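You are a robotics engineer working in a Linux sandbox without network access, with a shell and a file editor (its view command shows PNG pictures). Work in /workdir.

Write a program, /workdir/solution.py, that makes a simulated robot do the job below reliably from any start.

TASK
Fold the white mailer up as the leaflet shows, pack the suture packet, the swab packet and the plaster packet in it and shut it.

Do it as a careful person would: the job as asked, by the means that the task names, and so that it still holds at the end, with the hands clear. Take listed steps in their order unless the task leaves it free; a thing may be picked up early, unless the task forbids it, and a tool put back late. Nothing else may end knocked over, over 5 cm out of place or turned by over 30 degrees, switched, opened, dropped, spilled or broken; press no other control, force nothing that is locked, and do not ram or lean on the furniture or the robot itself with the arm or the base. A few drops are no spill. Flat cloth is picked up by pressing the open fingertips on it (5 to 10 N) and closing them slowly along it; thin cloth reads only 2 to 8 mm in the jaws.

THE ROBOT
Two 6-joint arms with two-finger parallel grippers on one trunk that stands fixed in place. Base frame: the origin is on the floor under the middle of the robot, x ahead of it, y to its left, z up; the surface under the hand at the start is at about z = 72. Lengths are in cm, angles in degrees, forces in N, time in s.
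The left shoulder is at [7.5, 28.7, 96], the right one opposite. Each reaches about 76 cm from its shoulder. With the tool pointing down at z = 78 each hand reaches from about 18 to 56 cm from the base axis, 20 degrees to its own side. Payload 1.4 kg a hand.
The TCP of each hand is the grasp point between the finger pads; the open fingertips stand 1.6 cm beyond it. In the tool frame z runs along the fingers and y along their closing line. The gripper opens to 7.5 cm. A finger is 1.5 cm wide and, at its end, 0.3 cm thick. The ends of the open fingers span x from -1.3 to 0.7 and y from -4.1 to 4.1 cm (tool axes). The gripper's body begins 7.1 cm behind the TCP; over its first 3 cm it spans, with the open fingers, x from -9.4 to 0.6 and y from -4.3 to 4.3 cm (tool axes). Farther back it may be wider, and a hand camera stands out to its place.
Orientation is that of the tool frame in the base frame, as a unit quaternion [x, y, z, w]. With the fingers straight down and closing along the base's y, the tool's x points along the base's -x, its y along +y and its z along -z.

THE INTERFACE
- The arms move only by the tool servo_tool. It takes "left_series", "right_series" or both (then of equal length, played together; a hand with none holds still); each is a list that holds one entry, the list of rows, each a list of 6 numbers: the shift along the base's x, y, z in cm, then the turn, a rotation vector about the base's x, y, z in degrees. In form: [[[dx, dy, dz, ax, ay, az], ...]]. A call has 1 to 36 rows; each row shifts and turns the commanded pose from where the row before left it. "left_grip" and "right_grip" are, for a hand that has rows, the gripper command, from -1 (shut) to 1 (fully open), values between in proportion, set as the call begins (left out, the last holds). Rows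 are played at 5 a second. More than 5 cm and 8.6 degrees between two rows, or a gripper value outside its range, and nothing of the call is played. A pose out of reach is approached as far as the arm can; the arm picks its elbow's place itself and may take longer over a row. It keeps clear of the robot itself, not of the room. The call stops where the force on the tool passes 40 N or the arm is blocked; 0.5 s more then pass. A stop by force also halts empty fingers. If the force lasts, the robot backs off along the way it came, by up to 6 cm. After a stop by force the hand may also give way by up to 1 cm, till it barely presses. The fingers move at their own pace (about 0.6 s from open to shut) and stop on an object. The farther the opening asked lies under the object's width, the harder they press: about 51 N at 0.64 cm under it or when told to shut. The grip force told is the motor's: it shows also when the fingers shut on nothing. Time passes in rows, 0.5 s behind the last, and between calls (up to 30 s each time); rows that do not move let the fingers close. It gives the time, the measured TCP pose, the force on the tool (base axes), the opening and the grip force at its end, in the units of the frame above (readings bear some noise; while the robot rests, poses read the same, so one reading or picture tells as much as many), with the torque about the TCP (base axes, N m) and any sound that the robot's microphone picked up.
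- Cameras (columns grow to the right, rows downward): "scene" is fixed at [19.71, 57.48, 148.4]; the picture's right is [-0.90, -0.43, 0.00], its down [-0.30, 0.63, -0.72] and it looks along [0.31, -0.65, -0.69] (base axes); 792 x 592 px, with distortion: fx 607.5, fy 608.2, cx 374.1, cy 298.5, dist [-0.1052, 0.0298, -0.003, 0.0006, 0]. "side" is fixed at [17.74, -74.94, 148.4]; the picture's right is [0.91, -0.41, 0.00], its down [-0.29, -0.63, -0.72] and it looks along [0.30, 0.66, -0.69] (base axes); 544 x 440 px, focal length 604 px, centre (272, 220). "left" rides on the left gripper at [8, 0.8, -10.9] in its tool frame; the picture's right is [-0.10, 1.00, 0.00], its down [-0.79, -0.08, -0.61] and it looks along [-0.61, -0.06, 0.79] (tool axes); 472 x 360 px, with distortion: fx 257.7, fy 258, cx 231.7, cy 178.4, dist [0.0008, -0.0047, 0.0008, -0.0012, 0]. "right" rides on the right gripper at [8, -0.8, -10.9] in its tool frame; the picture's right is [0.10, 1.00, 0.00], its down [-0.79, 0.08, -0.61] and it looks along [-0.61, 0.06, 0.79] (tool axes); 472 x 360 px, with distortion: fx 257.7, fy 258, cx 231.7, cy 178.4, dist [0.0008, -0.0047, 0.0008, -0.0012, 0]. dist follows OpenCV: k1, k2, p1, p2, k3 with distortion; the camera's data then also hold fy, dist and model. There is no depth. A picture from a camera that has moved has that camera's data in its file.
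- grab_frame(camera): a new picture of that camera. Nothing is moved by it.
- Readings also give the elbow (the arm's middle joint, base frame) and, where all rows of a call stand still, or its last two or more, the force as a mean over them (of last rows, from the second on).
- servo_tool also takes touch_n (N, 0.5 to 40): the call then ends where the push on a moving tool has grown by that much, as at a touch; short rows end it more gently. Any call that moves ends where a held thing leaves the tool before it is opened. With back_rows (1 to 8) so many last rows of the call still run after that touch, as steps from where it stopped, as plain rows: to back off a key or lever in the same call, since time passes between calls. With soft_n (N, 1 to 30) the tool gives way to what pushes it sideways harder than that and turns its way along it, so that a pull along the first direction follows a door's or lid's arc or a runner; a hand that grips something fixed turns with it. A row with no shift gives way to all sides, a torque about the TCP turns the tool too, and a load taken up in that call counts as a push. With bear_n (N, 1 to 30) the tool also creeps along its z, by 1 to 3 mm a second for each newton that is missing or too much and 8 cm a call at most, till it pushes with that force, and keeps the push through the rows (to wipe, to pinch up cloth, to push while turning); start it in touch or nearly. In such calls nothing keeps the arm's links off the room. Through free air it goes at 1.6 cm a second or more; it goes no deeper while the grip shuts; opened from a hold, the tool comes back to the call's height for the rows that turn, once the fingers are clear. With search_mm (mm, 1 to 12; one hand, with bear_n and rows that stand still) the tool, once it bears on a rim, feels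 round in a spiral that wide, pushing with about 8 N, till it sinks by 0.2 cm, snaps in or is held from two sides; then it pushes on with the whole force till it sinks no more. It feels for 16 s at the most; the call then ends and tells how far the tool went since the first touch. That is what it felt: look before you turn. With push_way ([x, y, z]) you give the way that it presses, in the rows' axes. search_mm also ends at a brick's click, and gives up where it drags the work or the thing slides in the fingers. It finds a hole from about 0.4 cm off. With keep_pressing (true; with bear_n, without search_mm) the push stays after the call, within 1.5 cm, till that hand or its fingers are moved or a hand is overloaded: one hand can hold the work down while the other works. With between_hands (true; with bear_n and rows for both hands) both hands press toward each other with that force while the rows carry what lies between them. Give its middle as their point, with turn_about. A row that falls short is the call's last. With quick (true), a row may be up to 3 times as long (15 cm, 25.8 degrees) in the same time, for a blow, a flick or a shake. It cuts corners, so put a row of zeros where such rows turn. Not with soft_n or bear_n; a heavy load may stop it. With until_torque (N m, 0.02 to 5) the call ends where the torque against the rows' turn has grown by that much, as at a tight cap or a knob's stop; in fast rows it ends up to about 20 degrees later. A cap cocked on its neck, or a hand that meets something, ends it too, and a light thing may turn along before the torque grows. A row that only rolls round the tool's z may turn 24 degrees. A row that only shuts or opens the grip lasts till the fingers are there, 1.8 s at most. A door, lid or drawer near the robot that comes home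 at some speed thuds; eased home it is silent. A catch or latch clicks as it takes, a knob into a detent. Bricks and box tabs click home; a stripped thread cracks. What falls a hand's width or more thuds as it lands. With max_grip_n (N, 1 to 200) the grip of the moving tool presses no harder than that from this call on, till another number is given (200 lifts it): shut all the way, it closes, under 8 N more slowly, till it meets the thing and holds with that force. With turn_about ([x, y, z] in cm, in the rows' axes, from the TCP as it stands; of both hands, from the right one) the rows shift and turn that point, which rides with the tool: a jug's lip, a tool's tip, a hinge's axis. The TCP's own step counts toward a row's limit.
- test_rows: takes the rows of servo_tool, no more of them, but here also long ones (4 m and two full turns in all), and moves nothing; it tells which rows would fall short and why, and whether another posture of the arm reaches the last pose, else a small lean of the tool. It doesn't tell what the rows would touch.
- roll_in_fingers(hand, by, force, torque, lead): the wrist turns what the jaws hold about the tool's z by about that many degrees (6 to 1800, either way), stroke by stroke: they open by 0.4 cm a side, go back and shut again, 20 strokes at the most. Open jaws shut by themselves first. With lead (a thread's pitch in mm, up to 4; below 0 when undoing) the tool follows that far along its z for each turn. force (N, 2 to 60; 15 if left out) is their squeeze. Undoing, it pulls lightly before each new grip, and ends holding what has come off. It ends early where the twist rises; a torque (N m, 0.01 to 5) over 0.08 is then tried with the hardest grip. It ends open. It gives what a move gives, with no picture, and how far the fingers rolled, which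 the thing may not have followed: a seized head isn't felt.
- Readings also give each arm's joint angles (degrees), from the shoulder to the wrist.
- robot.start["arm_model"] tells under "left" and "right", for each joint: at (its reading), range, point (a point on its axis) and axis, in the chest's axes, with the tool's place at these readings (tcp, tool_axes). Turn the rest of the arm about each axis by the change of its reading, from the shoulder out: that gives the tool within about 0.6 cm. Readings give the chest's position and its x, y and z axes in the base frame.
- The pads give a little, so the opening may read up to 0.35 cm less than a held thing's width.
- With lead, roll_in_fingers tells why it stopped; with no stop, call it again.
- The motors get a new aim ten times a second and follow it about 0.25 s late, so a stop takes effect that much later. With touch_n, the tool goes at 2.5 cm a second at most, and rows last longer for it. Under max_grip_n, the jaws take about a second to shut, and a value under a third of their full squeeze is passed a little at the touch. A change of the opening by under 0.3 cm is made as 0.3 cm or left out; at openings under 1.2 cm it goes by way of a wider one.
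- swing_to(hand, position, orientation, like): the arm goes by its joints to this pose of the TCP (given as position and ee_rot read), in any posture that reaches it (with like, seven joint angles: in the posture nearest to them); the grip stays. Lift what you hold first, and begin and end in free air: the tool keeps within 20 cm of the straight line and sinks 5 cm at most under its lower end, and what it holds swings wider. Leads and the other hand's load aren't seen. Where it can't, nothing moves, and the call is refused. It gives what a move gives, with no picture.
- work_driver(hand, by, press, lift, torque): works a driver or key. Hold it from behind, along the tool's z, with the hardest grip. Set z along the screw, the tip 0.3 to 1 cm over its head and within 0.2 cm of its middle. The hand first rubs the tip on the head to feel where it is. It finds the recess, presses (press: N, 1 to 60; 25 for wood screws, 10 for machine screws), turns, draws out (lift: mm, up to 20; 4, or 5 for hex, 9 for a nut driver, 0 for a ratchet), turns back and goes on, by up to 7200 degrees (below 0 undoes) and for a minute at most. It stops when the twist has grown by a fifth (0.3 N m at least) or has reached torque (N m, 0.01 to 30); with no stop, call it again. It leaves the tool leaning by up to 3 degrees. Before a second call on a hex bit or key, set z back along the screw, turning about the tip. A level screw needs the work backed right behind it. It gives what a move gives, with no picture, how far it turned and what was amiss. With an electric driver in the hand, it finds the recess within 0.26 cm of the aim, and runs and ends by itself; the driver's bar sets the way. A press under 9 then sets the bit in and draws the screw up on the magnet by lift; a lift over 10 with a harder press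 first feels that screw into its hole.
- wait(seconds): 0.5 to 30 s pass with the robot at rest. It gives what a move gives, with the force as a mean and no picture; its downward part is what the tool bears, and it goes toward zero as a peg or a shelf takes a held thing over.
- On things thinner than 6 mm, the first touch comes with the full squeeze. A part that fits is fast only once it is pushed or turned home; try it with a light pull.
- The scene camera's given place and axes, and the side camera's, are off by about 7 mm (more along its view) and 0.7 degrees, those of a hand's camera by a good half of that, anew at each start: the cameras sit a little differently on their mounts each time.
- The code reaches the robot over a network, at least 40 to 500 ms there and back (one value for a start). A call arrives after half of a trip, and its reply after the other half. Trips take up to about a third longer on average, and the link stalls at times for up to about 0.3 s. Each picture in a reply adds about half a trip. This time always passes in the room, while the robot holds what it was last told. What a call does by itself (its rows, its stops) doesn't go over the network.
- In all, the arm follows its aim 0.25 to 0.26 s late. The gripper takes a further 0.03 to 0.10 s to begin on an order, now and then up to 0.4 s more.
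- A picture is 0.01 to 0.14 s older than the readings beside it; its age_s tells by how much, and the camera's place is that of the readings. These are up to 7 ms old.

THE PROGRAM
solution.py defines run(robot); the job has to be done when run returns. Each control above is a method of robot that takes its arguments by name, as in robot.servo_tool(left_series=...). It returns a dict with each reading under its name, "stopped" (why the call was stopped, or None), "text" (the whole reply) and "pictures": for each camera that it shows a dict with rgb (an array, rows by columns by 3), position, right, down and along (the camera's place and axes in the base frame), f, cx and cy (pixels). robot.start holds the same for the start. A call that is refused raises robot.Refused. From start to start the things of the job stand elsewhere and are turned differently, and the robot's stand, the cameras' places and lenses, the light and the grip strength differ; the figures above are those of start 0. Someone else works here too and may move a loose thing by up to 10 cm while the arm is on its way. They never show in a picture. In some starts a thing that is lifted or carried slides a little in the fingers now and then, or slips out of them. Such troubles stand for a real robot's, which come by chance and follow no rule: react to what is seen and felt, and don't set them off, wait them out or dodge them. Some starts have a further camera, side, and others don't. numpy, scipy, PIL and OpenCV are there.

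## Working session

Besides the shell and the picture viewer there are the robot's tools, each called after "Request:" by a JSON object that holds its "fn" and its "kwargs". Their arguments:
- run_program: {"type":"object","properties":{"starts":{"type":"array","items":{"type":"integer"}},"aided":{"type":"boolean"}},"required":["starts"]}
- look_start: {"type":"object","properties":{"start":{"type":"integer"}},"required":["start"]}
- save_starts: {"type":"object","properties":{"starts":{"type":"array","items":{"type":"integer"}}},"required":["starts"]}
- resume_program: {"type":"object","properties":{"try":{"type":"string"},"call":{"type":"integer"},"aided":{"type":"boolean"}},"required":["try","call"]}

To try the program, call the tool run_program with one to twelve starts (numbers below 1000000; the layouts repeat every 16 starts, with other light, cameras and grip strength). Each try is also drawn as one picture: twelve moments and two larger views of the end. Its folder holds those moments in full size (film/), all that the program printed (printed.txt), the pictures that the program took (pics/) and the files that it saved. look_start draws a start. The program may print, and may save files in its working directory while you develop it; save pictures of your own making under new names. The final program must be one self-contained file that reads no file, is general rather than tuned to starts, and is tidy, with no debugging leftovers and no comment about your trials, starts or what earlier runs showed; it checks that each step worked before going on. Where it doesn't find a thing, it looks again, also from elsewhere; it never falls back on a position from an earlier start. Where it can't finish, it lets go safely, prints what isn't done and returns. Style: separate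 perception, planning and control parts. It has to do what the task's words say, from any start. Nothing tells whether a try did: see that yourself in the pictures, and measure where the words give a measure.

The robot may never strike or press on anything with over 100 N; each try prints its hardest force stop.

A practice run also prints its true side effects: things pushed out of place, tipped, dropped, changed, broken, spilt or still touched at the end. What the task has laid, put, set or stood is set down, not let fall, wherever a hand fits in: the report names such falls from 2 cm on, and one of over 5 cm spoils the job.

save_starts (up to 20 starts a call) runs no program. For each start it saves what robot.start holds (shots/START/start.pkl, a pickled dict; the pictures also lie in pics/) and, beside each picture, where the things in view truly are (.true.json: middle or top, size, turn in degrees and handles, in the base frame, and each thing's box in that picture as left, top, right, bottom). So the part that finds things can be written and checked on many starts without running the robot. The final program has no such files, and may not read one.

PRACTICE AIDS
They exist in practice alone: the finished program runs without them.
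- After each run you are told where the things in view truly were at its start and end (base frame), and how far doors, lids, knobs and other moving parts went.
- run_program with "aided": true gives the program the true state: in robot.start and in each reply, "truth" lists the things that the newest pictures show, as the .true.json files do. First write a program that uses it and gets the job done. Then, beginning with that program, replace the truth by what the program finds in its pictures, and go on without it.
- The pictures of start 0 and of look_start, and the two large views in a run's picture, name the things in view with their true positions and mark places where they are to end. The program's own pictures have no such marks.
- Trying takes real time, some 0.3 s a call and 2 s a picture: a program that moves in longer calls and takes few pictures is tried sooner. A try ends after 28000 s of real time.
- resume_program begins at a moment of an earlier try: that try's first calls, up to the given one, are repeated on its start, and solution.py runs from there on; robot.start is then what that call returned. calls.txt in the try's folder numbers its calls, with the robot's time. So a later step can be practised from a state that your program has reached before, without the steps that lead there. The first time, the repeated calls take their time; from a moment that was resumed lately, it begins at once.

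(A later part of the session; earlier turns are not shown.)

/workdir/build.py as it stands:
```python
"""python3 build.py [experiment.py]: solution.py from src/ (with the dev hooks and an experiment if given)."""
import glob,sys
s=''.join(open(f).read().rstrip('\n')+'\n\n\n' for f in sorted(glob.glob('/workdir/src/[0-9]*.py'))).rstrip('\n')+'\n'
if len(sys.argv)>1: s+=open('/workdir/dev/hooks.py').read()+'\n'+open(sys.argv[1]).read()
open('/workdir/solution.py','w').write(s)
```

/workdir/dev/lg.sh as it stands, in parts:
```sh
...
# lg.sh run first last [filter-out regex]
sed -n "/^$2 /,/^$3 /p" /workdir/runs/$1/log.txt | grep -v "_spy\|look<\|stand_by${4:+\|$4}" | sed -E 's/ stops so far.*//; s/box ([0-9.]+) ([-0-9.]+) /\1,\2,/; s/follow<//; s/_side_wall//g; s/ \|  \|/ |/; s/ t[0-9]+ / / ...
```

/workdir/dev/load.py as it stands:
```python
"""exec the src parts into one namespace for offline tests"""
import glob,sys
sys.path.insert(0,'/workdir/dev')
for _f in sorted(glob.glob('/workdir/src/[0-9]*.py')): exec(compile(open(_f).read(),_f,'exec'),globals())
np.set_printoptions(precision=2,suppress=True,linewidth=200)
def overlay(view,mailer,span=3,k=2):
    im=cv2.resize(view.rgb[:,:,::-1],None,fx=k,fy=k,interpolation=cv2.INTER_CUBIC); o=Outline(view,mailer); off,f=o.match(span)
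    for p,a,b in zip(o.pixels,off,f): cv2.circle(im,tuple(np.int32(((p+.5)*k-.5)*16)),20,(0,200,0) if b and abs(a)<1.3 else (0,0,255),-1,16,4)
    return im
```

Request:
{"fn": "resume_program", "kwargs": {"try": "073_start176", "call": 516, "aided": true}}

```text
start 176: the program ran to its end; ended at 1463 s after 98 calls; force stops 0; side effects: none; picture: runs/079_start176/film.png
truly, at the start (base frame, cm): white mailer middle [43.9, -9.8, 72.1], turned -96.0 degrees; suture packet middle [37.3, 21.8, 72.8], turned -168.0 degrees; white mailer inside top [44.3, -9.9, 72.3], turned -96.0 degrees; swab packet middle [52.5, 19.5, 72.8], turned -168.0 degrees; plaster packet middle [55.4, -38.9, 72.8], turned -78.0 degrees; white mailer left front ear middle [36.9, 2.4, 72.1], turned to -0.0 degrees (shut 90.0, open 0.0); white mailer left inner wall middle [46.1, 9.5, 72.1], turned to 0.0 degrees (shut 90.0, open 0.0); white mailer left wall top middle [45.7, 6.1, 72.1], turned to 0.0 degrees (shut 90.0, open 0.0); white mailer right front ear middle [34.3, -20.2, 72.1], turned to -0.0 degrees (shut 90.0, open 0.0); white mailer front wall middle [35.5, -8.9, 72.1], turned to 0.0 degrees (shut 90.0, open 0.0); white mailer left outer wall middle [45.4, 2.6, 72.1], turned to -0.0 degrees (shut 90.0, open 0.0); white mailer right outer wall middle [42.5, -22.3, 72.1], turned to -0.0 degrees (shut 90.0, open 0.0); white mailer right wall top middle [42.1, -25.7, 72.1], turned to 0.0 degrees (shut 90.0, open 0.0); white mailer right inner wall middle [41.8, -29.1, 72.1], turned to 0.0 degrees (shut 90.0, open 0.0); white mailer left back ear middle [53.6, 0.5, 72.1], turned to 0.0 degrees (shut 90.0, open 0.0); white mailer right back ear middle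 [51.0, -22.1, 72.1], turned to 0.0 degrees (shut 90.0, open 0.0)
truly, at the end (base frame, cm): white mailer middle [42.5, 1.9, 72.1], turned -93.0 degrees; suture packet middle [44.4, -1.9, 73.1], turned 86.0 degrees; white mailer inside top [42.9, 1.8, 72.3], turned -93.0 degrees; swab packet middle [43.6, -3.1, 74.7], turned 88.0 degrees; plaster packet middle [43.5, -2.4, 76.3], turned 88.0 degrees; white mailer left lid wing middle [44.2, 9.9, 82.4], turned to 92.2 degrees (shut 90.0, open 0.0); white mailer right lid wing middle [43.5, -6.4, 82.4], turned to 90.1 degrees (shut 90.0, open 0.0); white mailer left wall top middle [43.0, 10.9, 78.5], turned to 81.6 degrees (shut 90.0, open 0.0); white mailer right wall top middle [42.1, -7.2, 78.4], turned to 93.2 degrees (shut 90.0, open 0.0); white mailer left outer wall middle [43.0, 11.2, 75.3], turned to 89.6 degrees (shut 90.0, open 0.0); white mailer left inner wall middle [42.9, 10.5, 75.5], turned to 97.7 degrees (shut 90.0, open 0.0); white mailer right outer wall middle [42.1, -7.5, 75.3], turned to 89.6 degrees (shut 90.0, open 0.0); white mailer left front ear middle [39.9, 11.0, 75.2], turned to 89.5 degrees (shut 90.0, open 0.0); white mailer right inner wall middle [42.1, -6.8, 75.3], turned to 86.1 degrees (shut 90.0, open 0.0); white mailer right front ear middle [39.1, -7.0, 75.2], turned to 89.5 degrees (shut 90.0, open 0.0); white mailer tuck flap middle [41.3, 1.9, 87.5], turned to 79.5 degrees (shut 90.0, open 0.0)
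truly, parts that move: white mailer left front ear turns from 90 (shut) to 0 (open) degrees: -0 at the start, -0 to 89.5 on the way, 89.5 at the end; white mailer left inner wall turns from 90 (shut) to 0 (open) degrees: 0 at the start, 0 to 97.9 on the way, 97.7 at the end; white mailer left wall top turns from 90 (shut) to 0 (open) degrees: 0 at the start, 0 to 81.6 on the way, 81.6 at the end; white mailer right front ear turns from 90 (shut) to 0 (open) degrees: -0 at the start, -0 to 90.1 on the way, 89.5 at the end; white mailer front wall turns from 90 (shut) to 0 (open) degrees: 0 at the start, 0 to 89.6 on the way, 89.6 at the end; white mailer left outer wall turns from 90 (shut) to 0 (open) degrees: -0 at the start, -0 to 89.6 on the way, 89.6 at the end; white mailer right outer wall turns from 90 (shut) to 0 (open) degrees: -0 at the start, -0 to 90.4 on the way, 89.6 at the end; white mailer right wall top turns from 90 (shut) to 0 (open) degrees: 0 at the start, 0 to 95.1 on the way, 93.2 at the end
-1 0 0 tilt 0 op 1.88 g 6.6 at [0.9 8.9 6.7] moved [0.1 0.4 0. ] release [0. 0. 0.]
-1 0.3 -0.2 tilt 0 op 1.92 g 6.5 at [1.1 8.9 6.7] moved [0.  0.1 0. ] release [0. 0. 0.]
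-1 -0.3 0.2 tilt 0 op 1.92 g 6.5 at [0.8 8.9 6.8] moved [0.1 0.7 0. ] release [-0.1 -0.1  0. ]
shutting the lid: the lid does not come down
shutting the lid: the lid does not come down
gave up
```

```bash
cd /workdir; cut -c1-140 runs/079_start176/log.txt | grep -v stand_by | sed 's/stops so far.*//' | tail -n +10 | head -100; cat src/33_track.py | sed -n 1,151p | grep -n "def \|LID\|tuck" 
```

```text
534 t1290 follow<approach box 43.1 -0.0 -3 |  | l [-0.3 22.5 21.1] F[1 0 2] op7.4 | r [ 0.7 23.1 21.1] F[0 1 2] op7.4 
535 t1291 follow<approach box 43.1 -0.0 -3 |  | l [-0.2 22.6 21.1] F[0 1 1] op7.4 | r [ 0.6 23.2 21.1] F[-1  0  1] op7.4 
---- -1 0 0
536 t1295 swing<pin_side_wall box 43.1 -0.0 -3 |  | r [ 1.2 15.3 10.6] F[ 0  0 -3] op1.2 
537 t1298 follow<approach box 43.1 -0.0 -3 |  | r [ 1.1 10.4  7.1] F[ 2 -1 -3] op1.2 
538 t1300 follow<pin_side_wall box 43.2 0.4 -3 |  | r [1.  9.  6.7] F[  3  -4 -14] op1.2 g5 
539 t1302 follow<pin_side_wall box 43.2 0.4 -3 |  | r [0.9 8.9 6.7] F[  3  -1 -17] op1.9 g7 
540 t1303 follow<let_go_of_side_wall box 43.2 0.4 -3 |  | r [1.1 9.  6.5] F[ 2 -2 -3] op1.8 g2 
541 t1306 follow<let_go_of_side_wall box 43.2 0.4 -3 |  | r [ 1.4 16.  11.9] F[0 1 2] op3.2 
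---- -1 0.3 -0.2
543 t1315 swing<pin_side_wall box 43.2 0.4 -3 |  | r [ 1.2 15.4 10.6] F[ 0  1 -1] op1.2 
544 t1317 follow<approach box 43.2 0.4 -3 |  | r [ 1.1 10.5  6.9] F[ 2 -1 -2] op1.2 
545 t1319 follow<pin_side_wall box 43.2 0.5 -3 |  | r [1.2 8.9 6.8] F[  3  -3 -14] op1.3 g5 
546 t1321 follow<pin_side_wall box 43.2 0.5 -3 |  | r [1.1 8.9 6.7] F[  1   1 -16] op1.9 g6 
547 t1322 follow<let_go_of_side_wall box 43.2 0.5 -3 |  | r [1.3 9.  6.5] F[ 0  0 -1] op1.8 
548 t1325 follow<let_go_of_side_wall box 43.2 0.5 -3 |  | r [ 1.6 15.9 12. ] F[0 0 2] op3.2 
---- -1 -0.3 0.2
550 t1334 swing<pin_side_wall box 43.2 0.5 -3 |  | r [ 1.3 15.  11.1] F[-1  0 -1] op1.2 
551 t1336 follow<approach box 43.2 0.5 -3 |  | r [1.1 9.9 7.2] F[ 2 -2 -2] op1.2 
552 t1338 follow<pin_side_wall box 43.3 1.2 -3 |  | r [0.9 9.  6.7] F[  4  -3 -14] op1.3 g5 
553 t1340 follow<pin_side_wall box 43.3 1.2 -3 |  | r [0.8 8.9 6.8] F[  2   0 -16] op1.9 g6 
554 t1341 follow<let_go_of_side_wall box 43.3 1.2 -3 |  | r [1.  8.9 6.5] F[ 0 -3 -4] op1.8 g1 
555 t1344 follow<let_go_of_side_wall box 43.2 1.1 -3 |  | r [ 1.1 15.9 11.9] F[ 0 -1  2] op3.2 
557 t0 look<survey box 43.2 1.1 -3 | 
558 t0 look<survey box 43.2 1.1 -3 | 
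558 MARK shutting the lid
559 t1354 swing<pin_side_wall box 43.2 1.1 -3 |  | r [ 1.  15.1 10.9] F[-1  1 -2] op1.2 
560 t1357 follow<approach box 43.2 1.1 -3 |  | r [ 0.8 10.2  7.1] F[ 2 -2 -2] op1.2 
561 t1359 follow<pin_side_wall box 43.3 1.5 -3 |  | r [0.8 8.9 6.7] F[  4  -3 -14] op1.3 g5 
562 t1360 follow<pin_side_wall box 43.3 1.5 -3 |  | r [0.8 8.8 6.7] F[  2  -1 -16] op1.9 g6 
563 t1362 swing<lower_lid box 43.3 1.5 -3 |  | l [-0.   9.7 18.4] F[ 0 -1 -2] op5.8 
564 t1365 follow<approach box 43.3 1.5 -3 |  | l [-3.4 -1.8 17.3] F[ 4 -2  0] op5.8 
565 t1368 follow<lower_lid box 43.3 1.5 -3 | lid=29 tuck=107 | l [-3.2 -1.8 12.5] F[ 1 -1 -3] op5.8 
566 t1369 follow<lower_lid box 43.3 1.5 -3 | lid=32 tuck=114 | l [-3.  -1.7 11.9] F[ 3  0 -1] op5.4 
567 t1371 follow<lower_lid box 43.3 1.5 -3 | lid=36 tuck=118 | l [-3.1 -1.7 11.1] F[-3  2 -2] op5.0 g1 
568 t1372 follow<lower_lid box 43.3 1.5 -3 | tuck=125 | l [-3.  -1.7 10.6] F[-3  1 -2] op4.6 g2 
569 t1374 follow<lower_lid box 43.3 1.5 -3 | lid=45 tuck=129 | l [-3.2 -1.8  9.5] F[-3  0 -3] op4.3 g3 
570 t1375 follow<lower_lid box 43.3 1.5 -3 | lid=50 | l [-3.5 -1.8  8.7] F[-4  0 -4] op4.3 g3 
571 t1376 follow<lower_lid box 43.3 1.5 -3 |  | l [-3.4 -2.   8.4] F[  2  -5 -13] op4.3 g3 
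572 t1378 follow<lower_lid box 43.3 1.5 -3 | tuck=132 | l [-3.4 -2.   8.2] F[  1  -3 -12] op4.3 g3 
573 t1379 follow<lower_lid box 43.3 1.5 -3 | lid=47 | l [-3.  -1.9  9.1] F[ 2 -1 -2] op4.3 g3 
574 t1380 follow<lower_lid box 43.3 1.5 -3 | lid=42 | l [-2.8 -1.9  9.7] F[ 2 -1 -2] op4.3 g3 
575 t1382 follow<lower_lid box 43.3 1.5 -3 |  | l [-2.8 -2.   9.7] F[ 2 -1 -2] op4.3 g3 
576 t1383 follow<lower_lid box 43.3 1.5 -3 | lid=51 | l [-3.2 -1.9  8.4] F[-4  0 -5] op4.3 g3 
577 t1385 follow<lower_lid box 43.3 1.5 -3 |  | l [-3.2 -2.   8.2] F[  0  -2 -13] op4.3 g2 
578 t1386 follow<lower_lid box 43.3 1.5 -3 | tuck=134 | l [-3.2 -2.   8.2] F[  1  -4 -14] op4.3 g3 
579 t1387 follow<back_off box 43.3 1.5 -3 | tuck=114 | l [-1.6 -2.2  8.5] F[ 1 -1 -1] op6.8 
580 t1389 follow<back_off box 43.3 1.5 -3 | lid=30 tuck=80 | l [-2.  -0.1 12. ] F[-4  3  0] op6.8 
581 t1390 follow<back_off box 43.3 1.5 -3 | lid=27 | l [-2.1 -0.  14. ] F[0 1 2] op6.8 
583 t1395 follow<let_go_of_side_wall box 43.3 1.6 -3 |  | r [1.  8.9 6.5] F[ 2 -2 -4] op1.8 g2 
584 t1398 follow<let_go_of_side_wall box 43.2 1.5 -4 |  | r [ 1.3 15.7 11.8] F[0 0 4] op3.2 
585 TROUBLE the lid does not come down
588 t0 look<survey box 43.2 1.5 -4 | 
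589 t0 look<survey box 43.2 1.5 -4 | 
589 MARK shutting the lid
590 t1411 swing<pin_side_wall box 43.2 1.5 -4 |  | r [ 1.4 15.2 10.8] F[-1  0 -2] op1.2 
591 t1413 follow<approach box 43.2 1.5 -4 |  | r [ 1.1 10.2  7.2] F[ 2 -1 -2] op1.2 
592 t1416 follow<pin_side_wall box 43.3 1.9 -4 |  | r [1.  8.9 6.7] F[  3  -4 -13] op1.3 g4 
593 t1417 follow<pin_side_wall box 43.3 1.9 -4 |  | r [0.9 8.8 6.7] F[  2   0 -16] op1.9 g6 
594 t1419 swing<lower_lid box 43.3 1.9 -4 |  | l [-0.2  9.6 18.2] F[ 5 -1  1] op5.8 
595 t1422 follow<approach box 43.3 1.9 -4 |  | l [-2.8 -1.9 17.7] F[ 4 -3  1] op5.8 
596 t1424 follow<lower_lid box 43.3 1.9 -4 | lid=29 tuck=107 | l [-2.7 -1.9 13. ] F[ 1  1 -3] op5.8 
597 t1426 follow<lower_lid box 43.3 1.9 -4 | lid=32 tuck=115 | l [-2.6 -1.9 12.2] F[ 2  1 -3] op5.4 g2 
598 t1427 follow<lower_lid box 43.3 1.9 -4 | lid=39 tuck=118 | l [-3.  -1.7 11. ] F[-3  1 -2] op5.0 
599 t1429 follow<lower_lid box 43.3 1.9 -4 | lid=41 tuck=123 | l [-3.  -1.8 10.4] F[-3  2 -2] op4.6 
600 t1431 follow<lower_lid box 43.3 1.9 -4 | lid=47 tuck=130 | l [-3.1 -1.9  9.4] F[-2  1 -2] op4.2 g1 
601 t1432 follow<lower_lid box 43.3 1.9 -4 | lid=50 | l [-3.4 -1.8  8.7] F[-1  0 -6] op4.2 g2 
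602 t1433 follow<lower_lid box 43.3 1.9 -4 | tuck=133 | l [-3.1 -2.   8.4] F[  1  -2 -10] op4.2 g2 
603 t1434 follow<lower_lid box 43.3 1.9 -4 |  | l [-3.2 -2.1  8.2] F[  2  -4 -12] op4.3 g3 
604 t1436 follow<lower_lid box 43.3 1.9 -4 | lid=46 | l [-2.7 -2.   9. ] F[ 4 -1 -2] op4.3 g2 
605 t1437 follow<lower_lid box 43.3 1.9 -4 | lid=42 | l [-2.5 -2.   9.6] F[ 2 -1 -1] op4.3 g3 
606 t1438 follow<lower_lid box 43.3 1.9 -4 |  | l [-2.6 -2.1  9.6] F[ 2 -1 -2] op4.3 g3 
607 t1440 follow<lower_lid box 43.3 1.9 -4 | lid=50 | l [-2.9 -2.1  8.4] F[-4  0 -3] op4.2 g2 
608 t1442 follow<lower_lid box 43.3 1.9 -4 | tuck=136 | l [-2.9 -2.2  8.2] F[  1  -2 -11] op4.2 g3 
609 t1443 follow<lower_lid box 43.3 1.9 -4 |  | l [-2.9 -2.2  8.1] F[  2  -2 -13] op4.2 g3 
610 t1444 follow<back_off box 43.3 1.9 -4 | lid=48 tuck=116 Rwing=90 | l [-1.3 -2.5  8.4] F[ 0 -1  0] op6.8 
611 t1446 follow<back_off box 43.3 1.9 -3 | lid=29 tuck=81 | l [-1.9 -0.3 12. ] F[-3  2  1] op6.8 
612 t1447 follow<back_off box 43.3 1.9 -3 | lid=26 tuck=79 | l [-1.9 -0.3 14.3] F[1 1 2] op6.8 
614 t1452 follow<let_go_of_side_wall box 43.3 1.9 -3 |  | r [1.  8.9 6.5] F[ 2 -3 -4] op1.8 g2 
615 t1455 follow<let_go_of_side_wall box 43.2 1.9 -4 |  | r [ 1.4 15.8 12. ] F[-1  1  2] op3.2 
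616 TROUBLE the lid does not come down
619 t0 look<survey box 43.2 1.9 -4 | 
620 t0 look<survey box 43.2 1.9 -4 | 
7:FOLD_RANGES = {"front wall": (120, 3), "back wall": (110, 2), "lid": (100, 2), "tuck flap": (130, 4), "ear": (110, 4),
15:    def __init__(self, view, tolerance):
32:    def score(self, outline, pixels=None):
42:def merit(evidence, mailer):
46:def search_place(evidence, mailer, reach, step, unsure=()):
60:def whole_fold(mailer, flap):
65:def refolded(mailer, folds):
74:def search_folds(evidence, mailer, flaps, likely, pull, reach=200, coarse=1):
79:    def choices(flap):
84:    def worth(folds):
93:def search_flap(evidence, mailer, flap, likely, pull):
104:def fit_mailer(evidence, mailer, before, stirred):
106:    def refined(mailer, spans):
130:def track_mailer(views, before, stirred):
135:    def beginnings():
```

```bash
cd /workdir; python3 build.py; cp solution.py tmp/solution_080.py; cp -r src tmp/src_ctx25; awk 'length>120' solution.py | head; (cd tmp; timeout 200 python3 r3.py 3 w 2>&1 | tail -3 | cut -c1-300)
```

```text
3 t1862 x42 drag1 pin1,5.5,90,20 slide1>0 slide1>0 p13 p13 p13 {('lock_side_wall', 'fb2', 'fb2'): 1.3, ('lock_side_wall', 'fb2', 'fa2'): 1.4, ('lock_side_wall', 'fb2', 'fb3'): 1.3} box 9 ()
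```

Request:
{"fn": "run_program", "kwargs": {"starts": [188,189,190,191,192,193,194,195,196,197,198,199]}}

```text
start 188: the program ran to its end; ended at 1950 s after 882 calls; force stops 5, the hardest at 47 N; side effects: none; picture: runs/080_start188/film.png
truly, at the start (base frame, cm): white mailer middle [49.3, -17.7, 72.1], turned 16.0 degrees; suture packet middle [40.4, 18.5, 72.8], turned -80.0 degrees; white mailer inside top [49.2, -17.3, 72.3], turned 16.0 degrees; swab packet middle [55.3, 22.5, 72.8], turned 41.0 degrees; plaster packet middle [45.5, -42.3, 72.8], turned -144.0 degrees; white mailer left wall top middle [34.0, -22.1, 72.1], turned to -0.0 degrees (shut 90.0, open 0.0); white mailer left front ear middle [40.8, -28.9, 72.1], turned to -0.0 degrees (shut 90.0, open 0.0); white mailer left outer wall middle [37.3, -21.2, 72.1], turned to -0.0 degrees (shut 90.0, open 0.0); white mailer left inner wall middle [30.7, -23.1, 72.1], turned to -0.0 degrees (shut 90.0, open 0.0); white mailer tuck flap middle [42.4, 6.3, 72.1], turned to -0.0 degrees (shut 90.0, open 0.0); white mailer left lid wing middle [34.5, -4.3, 72.1], turned to 0.0 degrees (shut 90.0, open 0.0); white mailer left back ear middle [36.1, -12.8, 72.1], turned to 0.0 degrees (shut 90.0, open 0.0); white mailer front wall middle [51.7, -25.9, 72.1], turned to 0.0 degrees (shut 90.0, open 0.0); white mailer lid middle [44.6, -1.4, 72.1], turned to -0.0 degrees (shut 90.0, open 0.0); white mailer back wall middle [47.0, -9.4, 72.1], turned to -0.0 degrees (shut 90.0, open 0.0); white mailer right lid wing middle [54.7, 1.5, 72.1], turned to 0.0 degrees (shut 90.0, open 0.0)
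truly, at the end (base frame, cm): white mailer middle [42.0, 0.0, 72.1], turned -90.0 degrees; plaster packet middle [43.2, 0.1, 76.3], turned -91.0 degrees; suture hank middle [38.8, 46.1, 75.7], turned -90.0 degrees; suture hank middle [38.8, 49.1, 75.7], turned -90.0 degrees; suture hank middle [38.8, 52.1, 75.7], turned -90.0 degrees; suture hank middle [38.8, 55.1, 75.7], turned -90.0 degrees; white mailer left wall top middle [42.0, 9.1, 78.5], turned to 81.5 degrees (shut 90.0, open 0.0); white mailer right wall top middle [41.9, -9.0, 78.4], turned to 92.7 degrees (shut 90.0, open 0.0); hank block middle [38.8, 53.5, 73.4], turned -90.0 degrees; white mailer left front ear middle [39.0, 9.1, 75.2], turned to 89.5 degrees (shut 90.0, open 0.0); white mailer left outer wall middle [42.0, 9.4, 75.3], turned to 89.6 degrees (shut 90.0, open 0.0); white mailer right front ear middle [38.8, -9.0, 75.2], turned to 89.5 degrees (shut 90.0, open 0.0); suture hank middle [38.8, 58.1, 75.7], turned -90.0 degrees; white mailer left inner wall middle [42.0, 8.7, 75.5], turned to 97.7 degrees (shut 90.0, open 0.0); white mailer left lid wing middle [42.1, 8.1, 75.9], turned to 92.4 degrees (shut 90.0, open 0.0); white mailer right outer wall middle [41.9, -9.3, 75.3], turned to 89.6 degrees (shut 90.0, open 0.0)
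truly, parts that move: white mailer left wall top turns from 90 (shut) to 0 (open) degrees: -0 at the start, -5.2 to 99.4 on the way, 81.5 at the end; white mailer left front ear turns from 90 (shut) to 0 (open) degrees: -0 at the start, -2.4 to 159.2 on the way, 89.5 at the end; white mailer left outer wall turns from 90 (shut) to 0 (open) degrees: -0 at the start, -1.5 to 90.4 on the way, 89.6 at the end; white mailer left inner wall turns from 90 (shut) to 0 (open) degrees: -0 at the start, -0 to 110.6 on the way, 97.7 at the end; white mailer tuck flap turns from 90 (shut) to 0 (open) degrees: -0 at the start, -0 to 129.8 on the way, 88.3 at the end; white mailer left lid wing turns from 90 (shut) to 0 (open) degrees: 0 at the start, -8.4 to 172 on the way, 92.4 at the end; white mailer left back ear turns from 90 (shut) to 0 (open) degrees: 0 at the start, -12.1 to 144.3 on the way, 89.5 at the end; white mailer front wall turns from 90 (shut) to 0 (open) degrees: 0 at the start, 0 to 131.6 on the way, 89.2 at the end
The mailer is folded, packed and shut.

start 189: the program ran to its end; ended at 1232 s after 493 calls; force stops 0; side effects: none; picture: runs/080_start189/film.png
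truly, at the start (base frame, cm): white mailer middle [36.0, -3.9, 72.1], turned -109.0 degrees; suture packet middle [47.2, 28.4, 72.8], turned 91.0 degrees; white mailer inside top [36.4, -4.0, 72.3], turned -109.0 degrees; swab packet middle [31.7, 24.3, 72.8], turned -169.0 degrees; plaster packet middle [48.3, -36.0, 72.8], turned 153.0 degrees; white mailer left inner wall middle [42.2, 14.5, 72.1], turned to 0.0 degrees (shut 90.0, open 0.0); white mailer left front ear middle [31.7, 9.6, 72.1], turned to -0.0 degrees (shut 90.0, open 0.0); white mailer left wall top middle [41.1, 11.3, 72.1], turned to 0.0 degrees (shut 90.0, open 0.0); white mailer left outer wall middle [40.0, 8.0, 72.1], turned to -0.0 degrees (shut 90.0, open 0.0); white mailer right outer wall middle [32.0, -15.7, 72.1], turned to -0.0 degrees (shut 90.0, open 0.0); white mailer right wall top middle [30.9, -19.0, 72.1], turned to 0.0 degrees (shut 90.0, open 0.0); white mailer right front ear middle [24.4, -12.0, 72.1], turned to -0.0 degrees (shut 90.0, open 0.0); white mailer right inner wall middle [29.8, -22.3, 72.1], turned to 0.0 degrees (shut 90.0, open 0.0); white mailer right back ear middle [40.4, -17.3, 72.1], turned to 0.0 degrees (shut 90.0, open 0.0); white mailer left back ear middle [47.6, 4.2, 72.1], turned to 0.0 degrees (shut 90.0, open 0.0); white mailer front wall middle [28.0, -1.2, 72.1], turned to 0.0 degrees (shut 90.0, open 0.0)
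truly, at the end (base frame, cm): white mailer middle [41.1, 0.9, 72.1], turned -90.0 degrees; swab packet middle [42.9, 1.0, 74.7], turned 90.0 degrees; plaster packet middle [42.5, 0.7, 76.3], turned -90.0 degrees; suture hank middle [33.8, 46.1, 75.7], turned -90.0 degrees; suture hank middle [33.8, 49.1, 75.7], turned -90.0 degrees; suture hank middle [33.8, 52.1, 75.7], turned -90.0 degrees; suture hank middle [33.8, 55.1, 75.7], turned -90.0 degrees; hank block middle [33.8, 53.5, 73.4], turned -90.0 degrees; white mailer left wall top middle [41.1, 9.9, 78.5], turned to 81.1 degrees (shut 90.0, open 0.0); white mailer right wall top middle [41.1, -8.1, 78.4], turned to 92.9 degrees (shut 90.0, open 0.0); suture hank middle [33.8, 58.1, 75.7], turned -90.0 degrees; white mailer left front ear middle [38.0, 9.9, 75.2], turned to 89.5 degrees (shut 90.0, open 0.0); white mailer left outer wall middle [41.1, 10.2, 75.3], turned to 89.6 degrees (shut 90.0, open 0.0); white mailer right front ear middle [38.1, -8.1, 75.2], turned to 89.5 degrees (shut 90.0, open 0.0); white mailer left inner wall middle [41.1, 9.5, 75.5], turned to 98.2 degrees (shut 90.0, open 0.0); white mailer left lid wing middle [41.2, 9.0, 75.9], turned to 92.7 degrees (shut 90.0, open 0.0)
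truly, parts that move: white mailer left inner wall turns from 90 (shut) to 0 (open) degrees: 0 at the start, 0 to 99.5 on the way, 98.2 at the end; white mailer left front ear turns from 90 (shut) to 0 (open) degrees: -0 at the start, -8.1 to 156.8 on the way, 89.5 at the end; white mailer left wall top turns from 90 (shut) to 0 (open) degrees: 0 at the start, -5.3 to 98.3 on the way, 81.1 at the end; white mailer left outer wall turns from 90 (shut) to 0 (open) degrees: -0 at the start, -1.5 to 90.4 on the way, 89.6 at the end; white mailer right outer wall turns from 90 (shut) to 0 (open) degrees: -0 at the start, -2.8 to 90.4 on the way, 89.6 at the end; white mailer right wall top turns from 90 (shut) to 0 (open) degrees: 0 at the start, -5.2 to 98.1 on the way, 92.9 at the end; white mailer right front ear turns from 90 (shut) to 0 (open) degrees: -0 at the start, -8.1 to 163.8 on the way, 89.5 at the end; white mailer right inner wall turns from 90 (shut) to 0 (open) degrees: 0 at the start, 0 to 104.8 on the way, 86.5 at the end
The mailer is folded, packed and shut.

start 190: the program ran to its end; ended at 2066 s after 906 calls; force stops 0; side effects: none; picture: runs/080_start190/film.png
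truly, at the start (base frame, cm): white mailer middle [35.9, 0.8, 72.1], turned 35.0 degrees; suture packet middle [53.6, 23.8, 72.8], turned 65.0 degrees; white mailer inside top [35.6, 1.1, 72.3], turned 35.0 degrees; swab packet middle [40.7, 32.4, 72.8], turned -175.0 degrees; plaster packet middle [33.4, -43.9, 72.8], turned -75.0 degrees; white mailer left front ear middle [31.3, -12.6, 72.1], turned to -0.0 degrees (shut 90.0, open 0.0); white mailer right back ear middle [40.4, 14.2, 72.1], turned to 0.0 degrees (shut 90.0, open 0.0); white mailer right lid wing middle [34.9, 20.7, 72.1], turned to 0.0 degrees (shut 90.0, open 0.0); white mailer left outer wall middle [25.6, -6.3, 72.1], turned to -0.0 degrees (shut 90.0, open 0.0); white mailer front wall middle [40.7, -6.2, 72.1], turned to 0.0 degrees (shut 90.0, open 0.0); white mailer back wall middle [31.0, 7.8, 72.1], turned to -0.0 degrees (shut 90.0, open 0.0); white mailer left wall top middle [22.7, -8.3, 72.1], turned to -0.0 degrees (shut 90.0, open 0.0); white mailer lid middle [26.2, 14.7, 72.1], turned to -0.0 degrees (shut 90.0, open 0.0); white mailer right outer wall middle [46.1, 7.9, 72.1], turned to -0.0 degrees (shut 90.0, open 0.0); white mailer left inner wall middle [19.9, -10.2, 72.1], turned to -0.0 degrees (shut 90.0, open 0.0); white mailer right wall top middle [49.0, 9.9, 72.1], turned to 0.0 degrees (shut 90.0, open 0.0)
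truly, at the end (base frame, cm): white mailer middle [41.8, 1.2, 72.1], turned -88.0 degrees; suture packet middle [43.9, 1.6, 73.1], turned 92.0 degrees; swab packet middle [43.4, 2.0, 74.7], turned 92.0 degrees; plaster packet middle [43.3, 1.1, 76.3], turned 92.0 degrees; suture hank middle [28.8, 41.1, 75.7], turned -90.0 degrees; suture hank middle [28.8, 44.1, 75.7], turned -90.0 degrees; suture hank middle [28.8, 47.1, 75.7], turned -90.0 degrees; suture hank middle [28.8, 50.1, 75.7], turned -90.0 degrees; hank block middle [28.8, 48.5, 73.4], turned -90.0 degrees; suture hank middle [28.8, 53.1, 75.7], turned -90.0 degrees; suture hank middle [28.8, 56.1, 75.7], turned -90.0 degrees; domed lid middle [43.3, 50.0, 75.5], turned -90.0 degrees; white mailer left wall top middle [41.5, 10.2, 78.5], turned to 80.5 degrees (shut 90.0, open 0.0); white mailer right wall top middle [42.1, -7.8, 78.4], turned to 92.0 degrees (shut 90.0, open 0.0); white mailer left front ear middle [38.4, 10.1, 75.2], turned to 89.5 degrees (shut 90.0, open 0.0); white mailer left outer wall middle [41.5, 10.5, 75.3], turned to 89.6 degrees (shut 90.0, open 0.0)
truly, parts that move: white mailer left front ear turns from 90 (shut) to 0 (open) degrees: -0 at the start, -3.2 to 161.2 on the way, 89.5 at the end; white mailer right back ear turns from 90 (shut) to 0 (open) degrees: 0 at the start, -2.4 to 142.6 on the way, 89.5 at the end; white mailer right lid wing turns from 90 (shut) to 0 (open) degrees: 0 at the start, -0.9 to 172 on the way, 92.6 at the end; white mailer left outer wall turns from 90 (shut) to 0 (open) degrees: -0 at the start, -1.5 to 90.4 on the way, 89.6 at the end; white mailer front wall turns from 90 (shut) to 0 (open) degrees: 0 at the start, 0 to 136.2 on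 the way, 89.2 at the end; white mailer back wall turns from 90 (shut) to 0 (open) degrees: -0 at the start, -0.1 to 136.6 on the way, 91.2 at the end; white mailer left wall top turns from 90 (shut) to 0 (open) degrees: -0 at the start, -5.2 to 98 on the way, 80.5 at the end; white mailer lid turns from 90 (shut) to 0 (open) degrees: -0 at the start, -18.4 to 91.3 on the way, 91.3 at the end
packing the suture packet: the suture packet is not in the fingers
The mailer is folded, packed and shut.

start 191: the program ran to its end; ended at 1349 s after 525 calls; force stops 1, the hardest at 40 N; side effects: none; picture: runs/080_start191/film.png
truly, at the start (base frame, cm): white mailer middle [34.0, 6.9, 72.1], turned -90.0 degrees; suture packet middle [25.6, 37.1, 72.8], turned -93.0 degrees; white mailer inside top [34.4, 6.9, 72.3], turned -90.0 degrees; swab packet middle [53.2, 36.1, 72.8], turned 165.0 degrees; plaster packet middle [35.8, -24.4, 72.8], turned 148.0 degrees; white mailer right front ear middle [25.6, -4.5, 72.1], turned to -0.0 degrees (shut 90.0, open 0.0); white mailer left inner wall middle [33.9, 26.3, 72.1], turned to 0.0 degrees (shut 90.0, open 0.0); white mailer left wall top middle [33.9, 22.9, 72.1], turned to 0.0 degrees (shut 90.0, open 0.0); white mailer right outer wall middle [34.0, -5.6, 72.1], turned to -0.0 degrees (shut 90.0, open 0.0); white mailer right wall top middle [34.0, -9.1, 72.1], turned to 0.0 degrees (shut 90.0, open 0.0); white mailer front wall middle [25.5, 6.9, 72.1], turned to 0.0 degrees (shut 90.0, open 0.0); white mailer left outer wall middle [33.9, 19.4, 72.1], turned to -0.0 degrees (shut 90.0, open 0.0); white mailer right inner wall middle [34.0, -12.5, 72.1], turned to 0.0 degrees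 (shut 90.0, open 0.0); white mailer left back ear middle [42.4, 18.3, 72.1], turned to 0.0 degrees (shut 90.0, open 0.0); white mailer left front ear middle [25.5, 18.3, 72.1], turned to -0.0 degrees (shut 90.0, open 0.0); white mailer right back ear middle [42.4, -4.4, 72.1], turned to 0.0 degrees (shut 90.0, open 0.0)
truly, at the end (base frame, cm): white mailer middle [41.3, 0.7, 72.1], turned -91.0 degrees; suture packet middle [43.5, 0.2, 73.1], turned 89.0 degrees; white mailer inside top [41.7, 0.7, 72.3], turned -91.0 degrees; swab packet middle [43.2, 0.8, 74.7], turned 88.0 degrees; plaster packet middle [42.8, 0.7, 76.3], turned -89.0 degrees; suture hank middle [28.8, 51.1, 75.7], turned -90.0 degrees; suture hank middle [28.8, 54.1, 75.7], turned -90.0 degrees; white mailer left wall top middle [41.4, 9.7, 78.5], turned to 81.0 degrees (shut 90.0, open 0.0); suture hank middle [28.8, 57.1, 75.7], turned -90.0 degrees; white mailer right wall top middle [41.2, -8.3, 78.4], turned to 92.9 degrees (shut 90.0, open 0.0); white mailer left front ear middle [38.4, 9.8, 75.2], turned to 89.5 degrees (shut 90.0, open 0.0); white mailer left outer wall middle [41.4, 10.1, 75.3], turned to 89.6 degrees (shut 90.0, open 0.0); white mailer right front ear middle [38.1, -8.2, 75.2], turned to 89.5 degrees (shut 90.0, open 0.0); white mailer left inner wall middle [41.4, 9.4, 75.5], turned to 98.3 degrees (shut 90.0, open 0.0); white mailer left lid wing middle [41.5, 8.8, 75.9], turned to 93.0 degrees (shut 90.0, open 0.0); suture hank middle [28.8, 60.1, 75.7], turned -90.0 degrees
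truly, parts that move: white mailer right front ear turns from 90 (shut) to 0 (open) degrees: -0 at the start, -2.8 to 162 on the way, 89.5 at the end; white mailer left inner wall turns from 90 (shut) to 0 (open) degrees: 0 at the start, -0.2 to 107.4 on the way, 98.3 at the end; white mailer left wall top turns from 90 (shut) to 0 (open) degrees: 0 at the start, -5.4 to 98.9 on the way, 81 at the end; white mailer right outer wall turns from 90 (shut) to 0 (open) degrees: -0 at the start, -2.7 to 90.4 on the way, 89.6 at the end; white mailer right wall top turns from 90 (shut) to 0 (open) degrees: 0 at the start, -5.2 to 98.1 on the way, 92.9 at the end; white mailer front wall turns from 90 (shut) to 0 (open) degrees: 0 at the start, 0 to 136.7 on the way, 89.2 at the end; white mailer left outer wall turns from 90 (shut) to 0 (open) degrees: -0 at the start, -1.6 to 90.4 on the way, 89.6 at the end; white mailer right inner wall turns from 90 (shut) to 0 (open) degrees: 0 at the start, 0 to 104.6 on the way, 86.4 at the end
The mailer is folded, packed and shut.

start 192: the program ran to its end; ended at 1310 s after 512 calls; force stops 0; side effects: none; picture: runs/080_start192/film.png
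truly, at the start (base frame, cm): white mailer middle [43.9, -9.8, 72.1], turned -96.0 degrees; suture packet middle [37.3, 21.8, 72.8], turned -168.0 degrees; white mailer inside top [44.3, -9.9, 72.3], turned -96.0 degrees; swab packet middle [52.5, 19.5, 72.8], turned -168.0 degrees; plaster packet middle [55.4, -38.9, 72.8], turned -78.0 degrees; white mailer right front ear middle [34.3, -20.2, 72.1], turned to -0.0 degrees (shut 90.0, open 0.0); white mailer right outer wall middle [42.5, -22.3, 72.1], turned to -0.0 degrees (shut 90.0, open 0.0); white mailer front wall middle [35.5, -8.9, 72.1], turned to 0.0 degrees (shut 90.0, open 0.0); white mailer right wall top middle [42.1, -25.7, 72.1], turned to 0.0 degrees (shut 90.0, open 0.0); white mailer right inner wall middle [41.8, -29.1, 72.1], turned to 0.0 degrees (shut 90.0, open 0.0); white mailer left front ear middle [36.9, 2.4, 72.1], turned to -0.0 degrees (shut 90.0, open 0.0); white mailer right back ear middle [51.0, -22.1, 72.1], turned to 0.0 degrees (shut 90.0, open 0.0); white mailer back wall middle [52.5, -10.8, 72.1], turned to -0.0 degrees (shut 90.0, open 0.0); white mailer left outer wall middle [45.4, 2.6, 72.1], turned to -0.0 degrees (shut 90.0, open 0.0); white mailer left wall top middle [45.7, 6.1, 72.1], turned to 0.0 degrees (shut 90.0, open 0.0); white mailer left inner wall middle [46.1, 9.5, 72.1], turned to 0.0 degrees (shut 90.0, open 0.0)
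truly, at the end (base frame, cm): white mailer middle [40.8, 1.7, 72.1], turned -90.0 degrees; suture packet middle [43.0, 1.6, 73.1], turned 89.0 degrees; swab packet middle [42.2, 1.9, 74.7], turned 87.0 degrees; plaster packet middle [42.1, 1.5, 76.3], turned 89.0 degrees; suture hank middle [38.8, 41.1, 75.7], turned -90.0 degrees; hank block middle [38.8, 48.5, 73.4], turned -90.0 degrees; white mailer left wall top middle [40.9, 10.7, 78.5], turned to 81.2 degrees (shut 90.0, open 0.0); white mailer right wall top middle [40.7, -7.4, 78.4], turned to 92.9 degrees (shut 90.0, open 0.0); white mailer left outer wall middle [40.9, 11.0, 75.3], turned to 89.6 degrees (shut 90.0, open 0.0); white mailer right front ear middle [37.7, -7.3, 75.2], turned to 89.5 degrees (shut 90.0, open 0.0); white mailer left inner wall middle [40.8, 10.3, 75.5], turned to 98.0 degrees (shut 90.0, open 0.0); white mailer left lid wing middle [41.0, 9.7, 75.9], turned to 92.9 degrees (shut 90.0, open 0.0); white mailer right outer wall middle [40.7, -7.7, 75.3], turned to 89.6 degrees (shut 90.0, open 0.0); white mailer right inner wall middle [40.7, -7.0, 75.3], turned to 86.4 degrees (shut 90.0, open 0.0); white mailer right lid wing middle [40.9, -6.4, 75.9], turned to 93.2 degrees (shut 90.0, open 0.0); white mailer left back ear middle [43.8, 10.7, 75.1], turned to 89.5 degrees (shut 90.0, open 0.0)
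truly, parts that move: white mailer right front ear turns from 90 (shut) to 0 (open) degrees: -0 at the start, -0 to 161.9 on the way, 89.5 at the end; white mailer right outer wall turns from 90 (shut) to 0 (open) degrees: -0 at the start, -3.1 to 90.4 on the way, 89.6 at the end; white mailer front wall turns from 90 (shut) to 0 (open) degrees: 0 at the start, 0 to 133.3 on the way, 89.2 at the end; white mailer right wall top turns from 90 (shut) to 0 (open) degrees: 0 at the start, -5.4 to 98.2 on the way, 92.9 at the end; white mailer right inner wall turns from 90 (shut) to 0 (open) degrees: 0 at the start, 0 to 106.9 on the way, 86.4 at the end; white mailer left front ear turns from 90 (shut) to 0 (open) degrees: -0 at the start, -0 to 158.4 on the way, 89.5 at the end; white mailer right back ear turns from 90 (shut) to 0 (open) degrees: 0 at the start, -10.7 to 144 on the way, 89.5 at the end; white mailer back wall turns from 90 (shut) to 0 (open) degrees: -0 at the start, -0.1 to 142.2 on the way, 91.2 at the end
The mailer is folded, packed and shut.

start 193: the program ran to its end; ended at 1217 s after 494 calls; force stops 0; side effects: none; picture: runs/080_start193/film.png
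truly, at the start (base frame, cm): white mailer middle [38.6, -18.8, 72.1], turned -83.0 degrees; suture packet middle [59.6, 19.8, 72.8], turned -78.0 degrees; white mailer inside top [39.0, -18.8, 72.3], turned -83.0 degrees; swab packet middle [58.6, 2.9, 72.8], turned 59.0 degrees; plaster packet middle [53.3, -44.8, 72.8], turned -49.0 degrees; suture hank middle [33.8, 45.1, 75.7], turned -90.0 degrees; suture hank middle [33.8, 42.1, 75.7], turned -90.0 degrees; suture hank middle [33.8, 48.1, 75.7], turned -90.0 degrees; suture hank middle [33.8, 39.1, 75.7], turned -90.0 degrees; suture hank middle [33.8, 51.1, 75.7], turned -90.0 degrees; suture hank middle [33.8, 36.1, 75.7], turned -90.0 degrees; hank block middle [33.8, 43.5, 73.4], turned -90.0 degrees; domed lid middle [48.3, 45.0, 75.5], turned -90.0 degrees; white mailer right outer wall middle [40.1, -31.2, 72.1], turned to -0.0 degrees (shut 90.0, open 0.0); white mailer right wall top middle [40.5, -34.7, 72.1], turned to 0.0 degrees (shut 90.0, open 0.0); white mailer right front ear middle [31.6, -31.1, 72.1], turned to -0.0 degrees (shut 90.0, open 0.0)
truly, at the end (base frame, cm): white mailer middle [41.3, -0.4, 72.1], turned -91.0 degrees; suture packet middle [43.3, 0.0, 73.1], turned -91.0 degrees; white mailer inside top [41.7, -0.5, 72.3], turned -91.0 degrees; swab packet middle [43.0, 0.0, 74.7], turned 87.0 degrees; plaster packet middle [42.5, -0.8, 76.3], turned 88.0 degrees; suture hank middle [33.8, 36.1, 75.7], turned -90.0 degrees; suture hank middle [33.8, 39.1, 75.7], turned -90.0 degrees; suture hank middle [33.8, 42.1, 75.7], turned -90.0 degrees; suture hank middle [33.8, 45.1, 75.7], turned -90.0 degrees; hank block middle [33.8, 43.5, 73.4], turned -90.0 degrees; white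 mailer right wall top middle [41.2, -9.5, 78.5], turned to 90.2 degrees (shut 90.0, open 0.0); domed lid middle [48.3, 45.0, 75.5], turned -90.0 degrees; white mailer left wall top middle [41.5, 8.6, 78.5], turned to 81.1 degrees (shut 90.0, open 0.0); white mailer right outer wall middle [41.1, -9.8, 75.3], turned to 89.6 degrees (shut 90.0, open 0.0); white mailer right inner wall middle [41.2, -9.1, 75.4], turned to 89.2 degrees (shut 90.0, open 0.0); white mailer right lid wing middle [41.3, -8.6, 75.9], turned to 92.3 degrees (shut 90.0, open 0.0)
truly, parts that move: white mailer right outer wall turns from 90 (shut) to 0 (open) degrees: -0 at the start, -2.7 to 90.4 on the way, 89.6 at the end; white mailer right wall top turns from 90 (shut) to 0 (open) degrees: 0 at the start, -5.3 to 98.2 on the way, 90.2 at the end; white mailer right front ear turns from 90 (shut) to 0 (open) degrees: -0 at the start, -2.5 to 164 on the way, 89.5 at the end; white mailer right inner wall turns from 90 (shut) to 0 (open) degrees: 0 at the start, 0 to 110.8 on the way, 89.2 at the end; white mailer left inner wall turns from 90 (shut) to 0 (open) degrees: 0 at the start, 0 to 109.5 on the way, 98.2 at the end; white mailer left wall top turns from 90 (shut) to 0 (open) degrees: 0 at the start, -5.4 to 98.2 on the way, 81.1 at the end; white mailer left outer wall turns from 90 (shut) to 0 (open) degrees: -0 at the start, -1.7 to 90.4 on the way, 89.6 at the end; white mailer left back ear turns from 90 (shut) to 0 (open) degrees: 0 at the start, -11.5 to 139.3 on the way, 89.5 at the end
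The mailer is folded, packed and shut.

start 194: the program ran to its end; ended at 1182 s after 469 calls; force stops 0; side effects: none; picture: runs/080_start194/film.png
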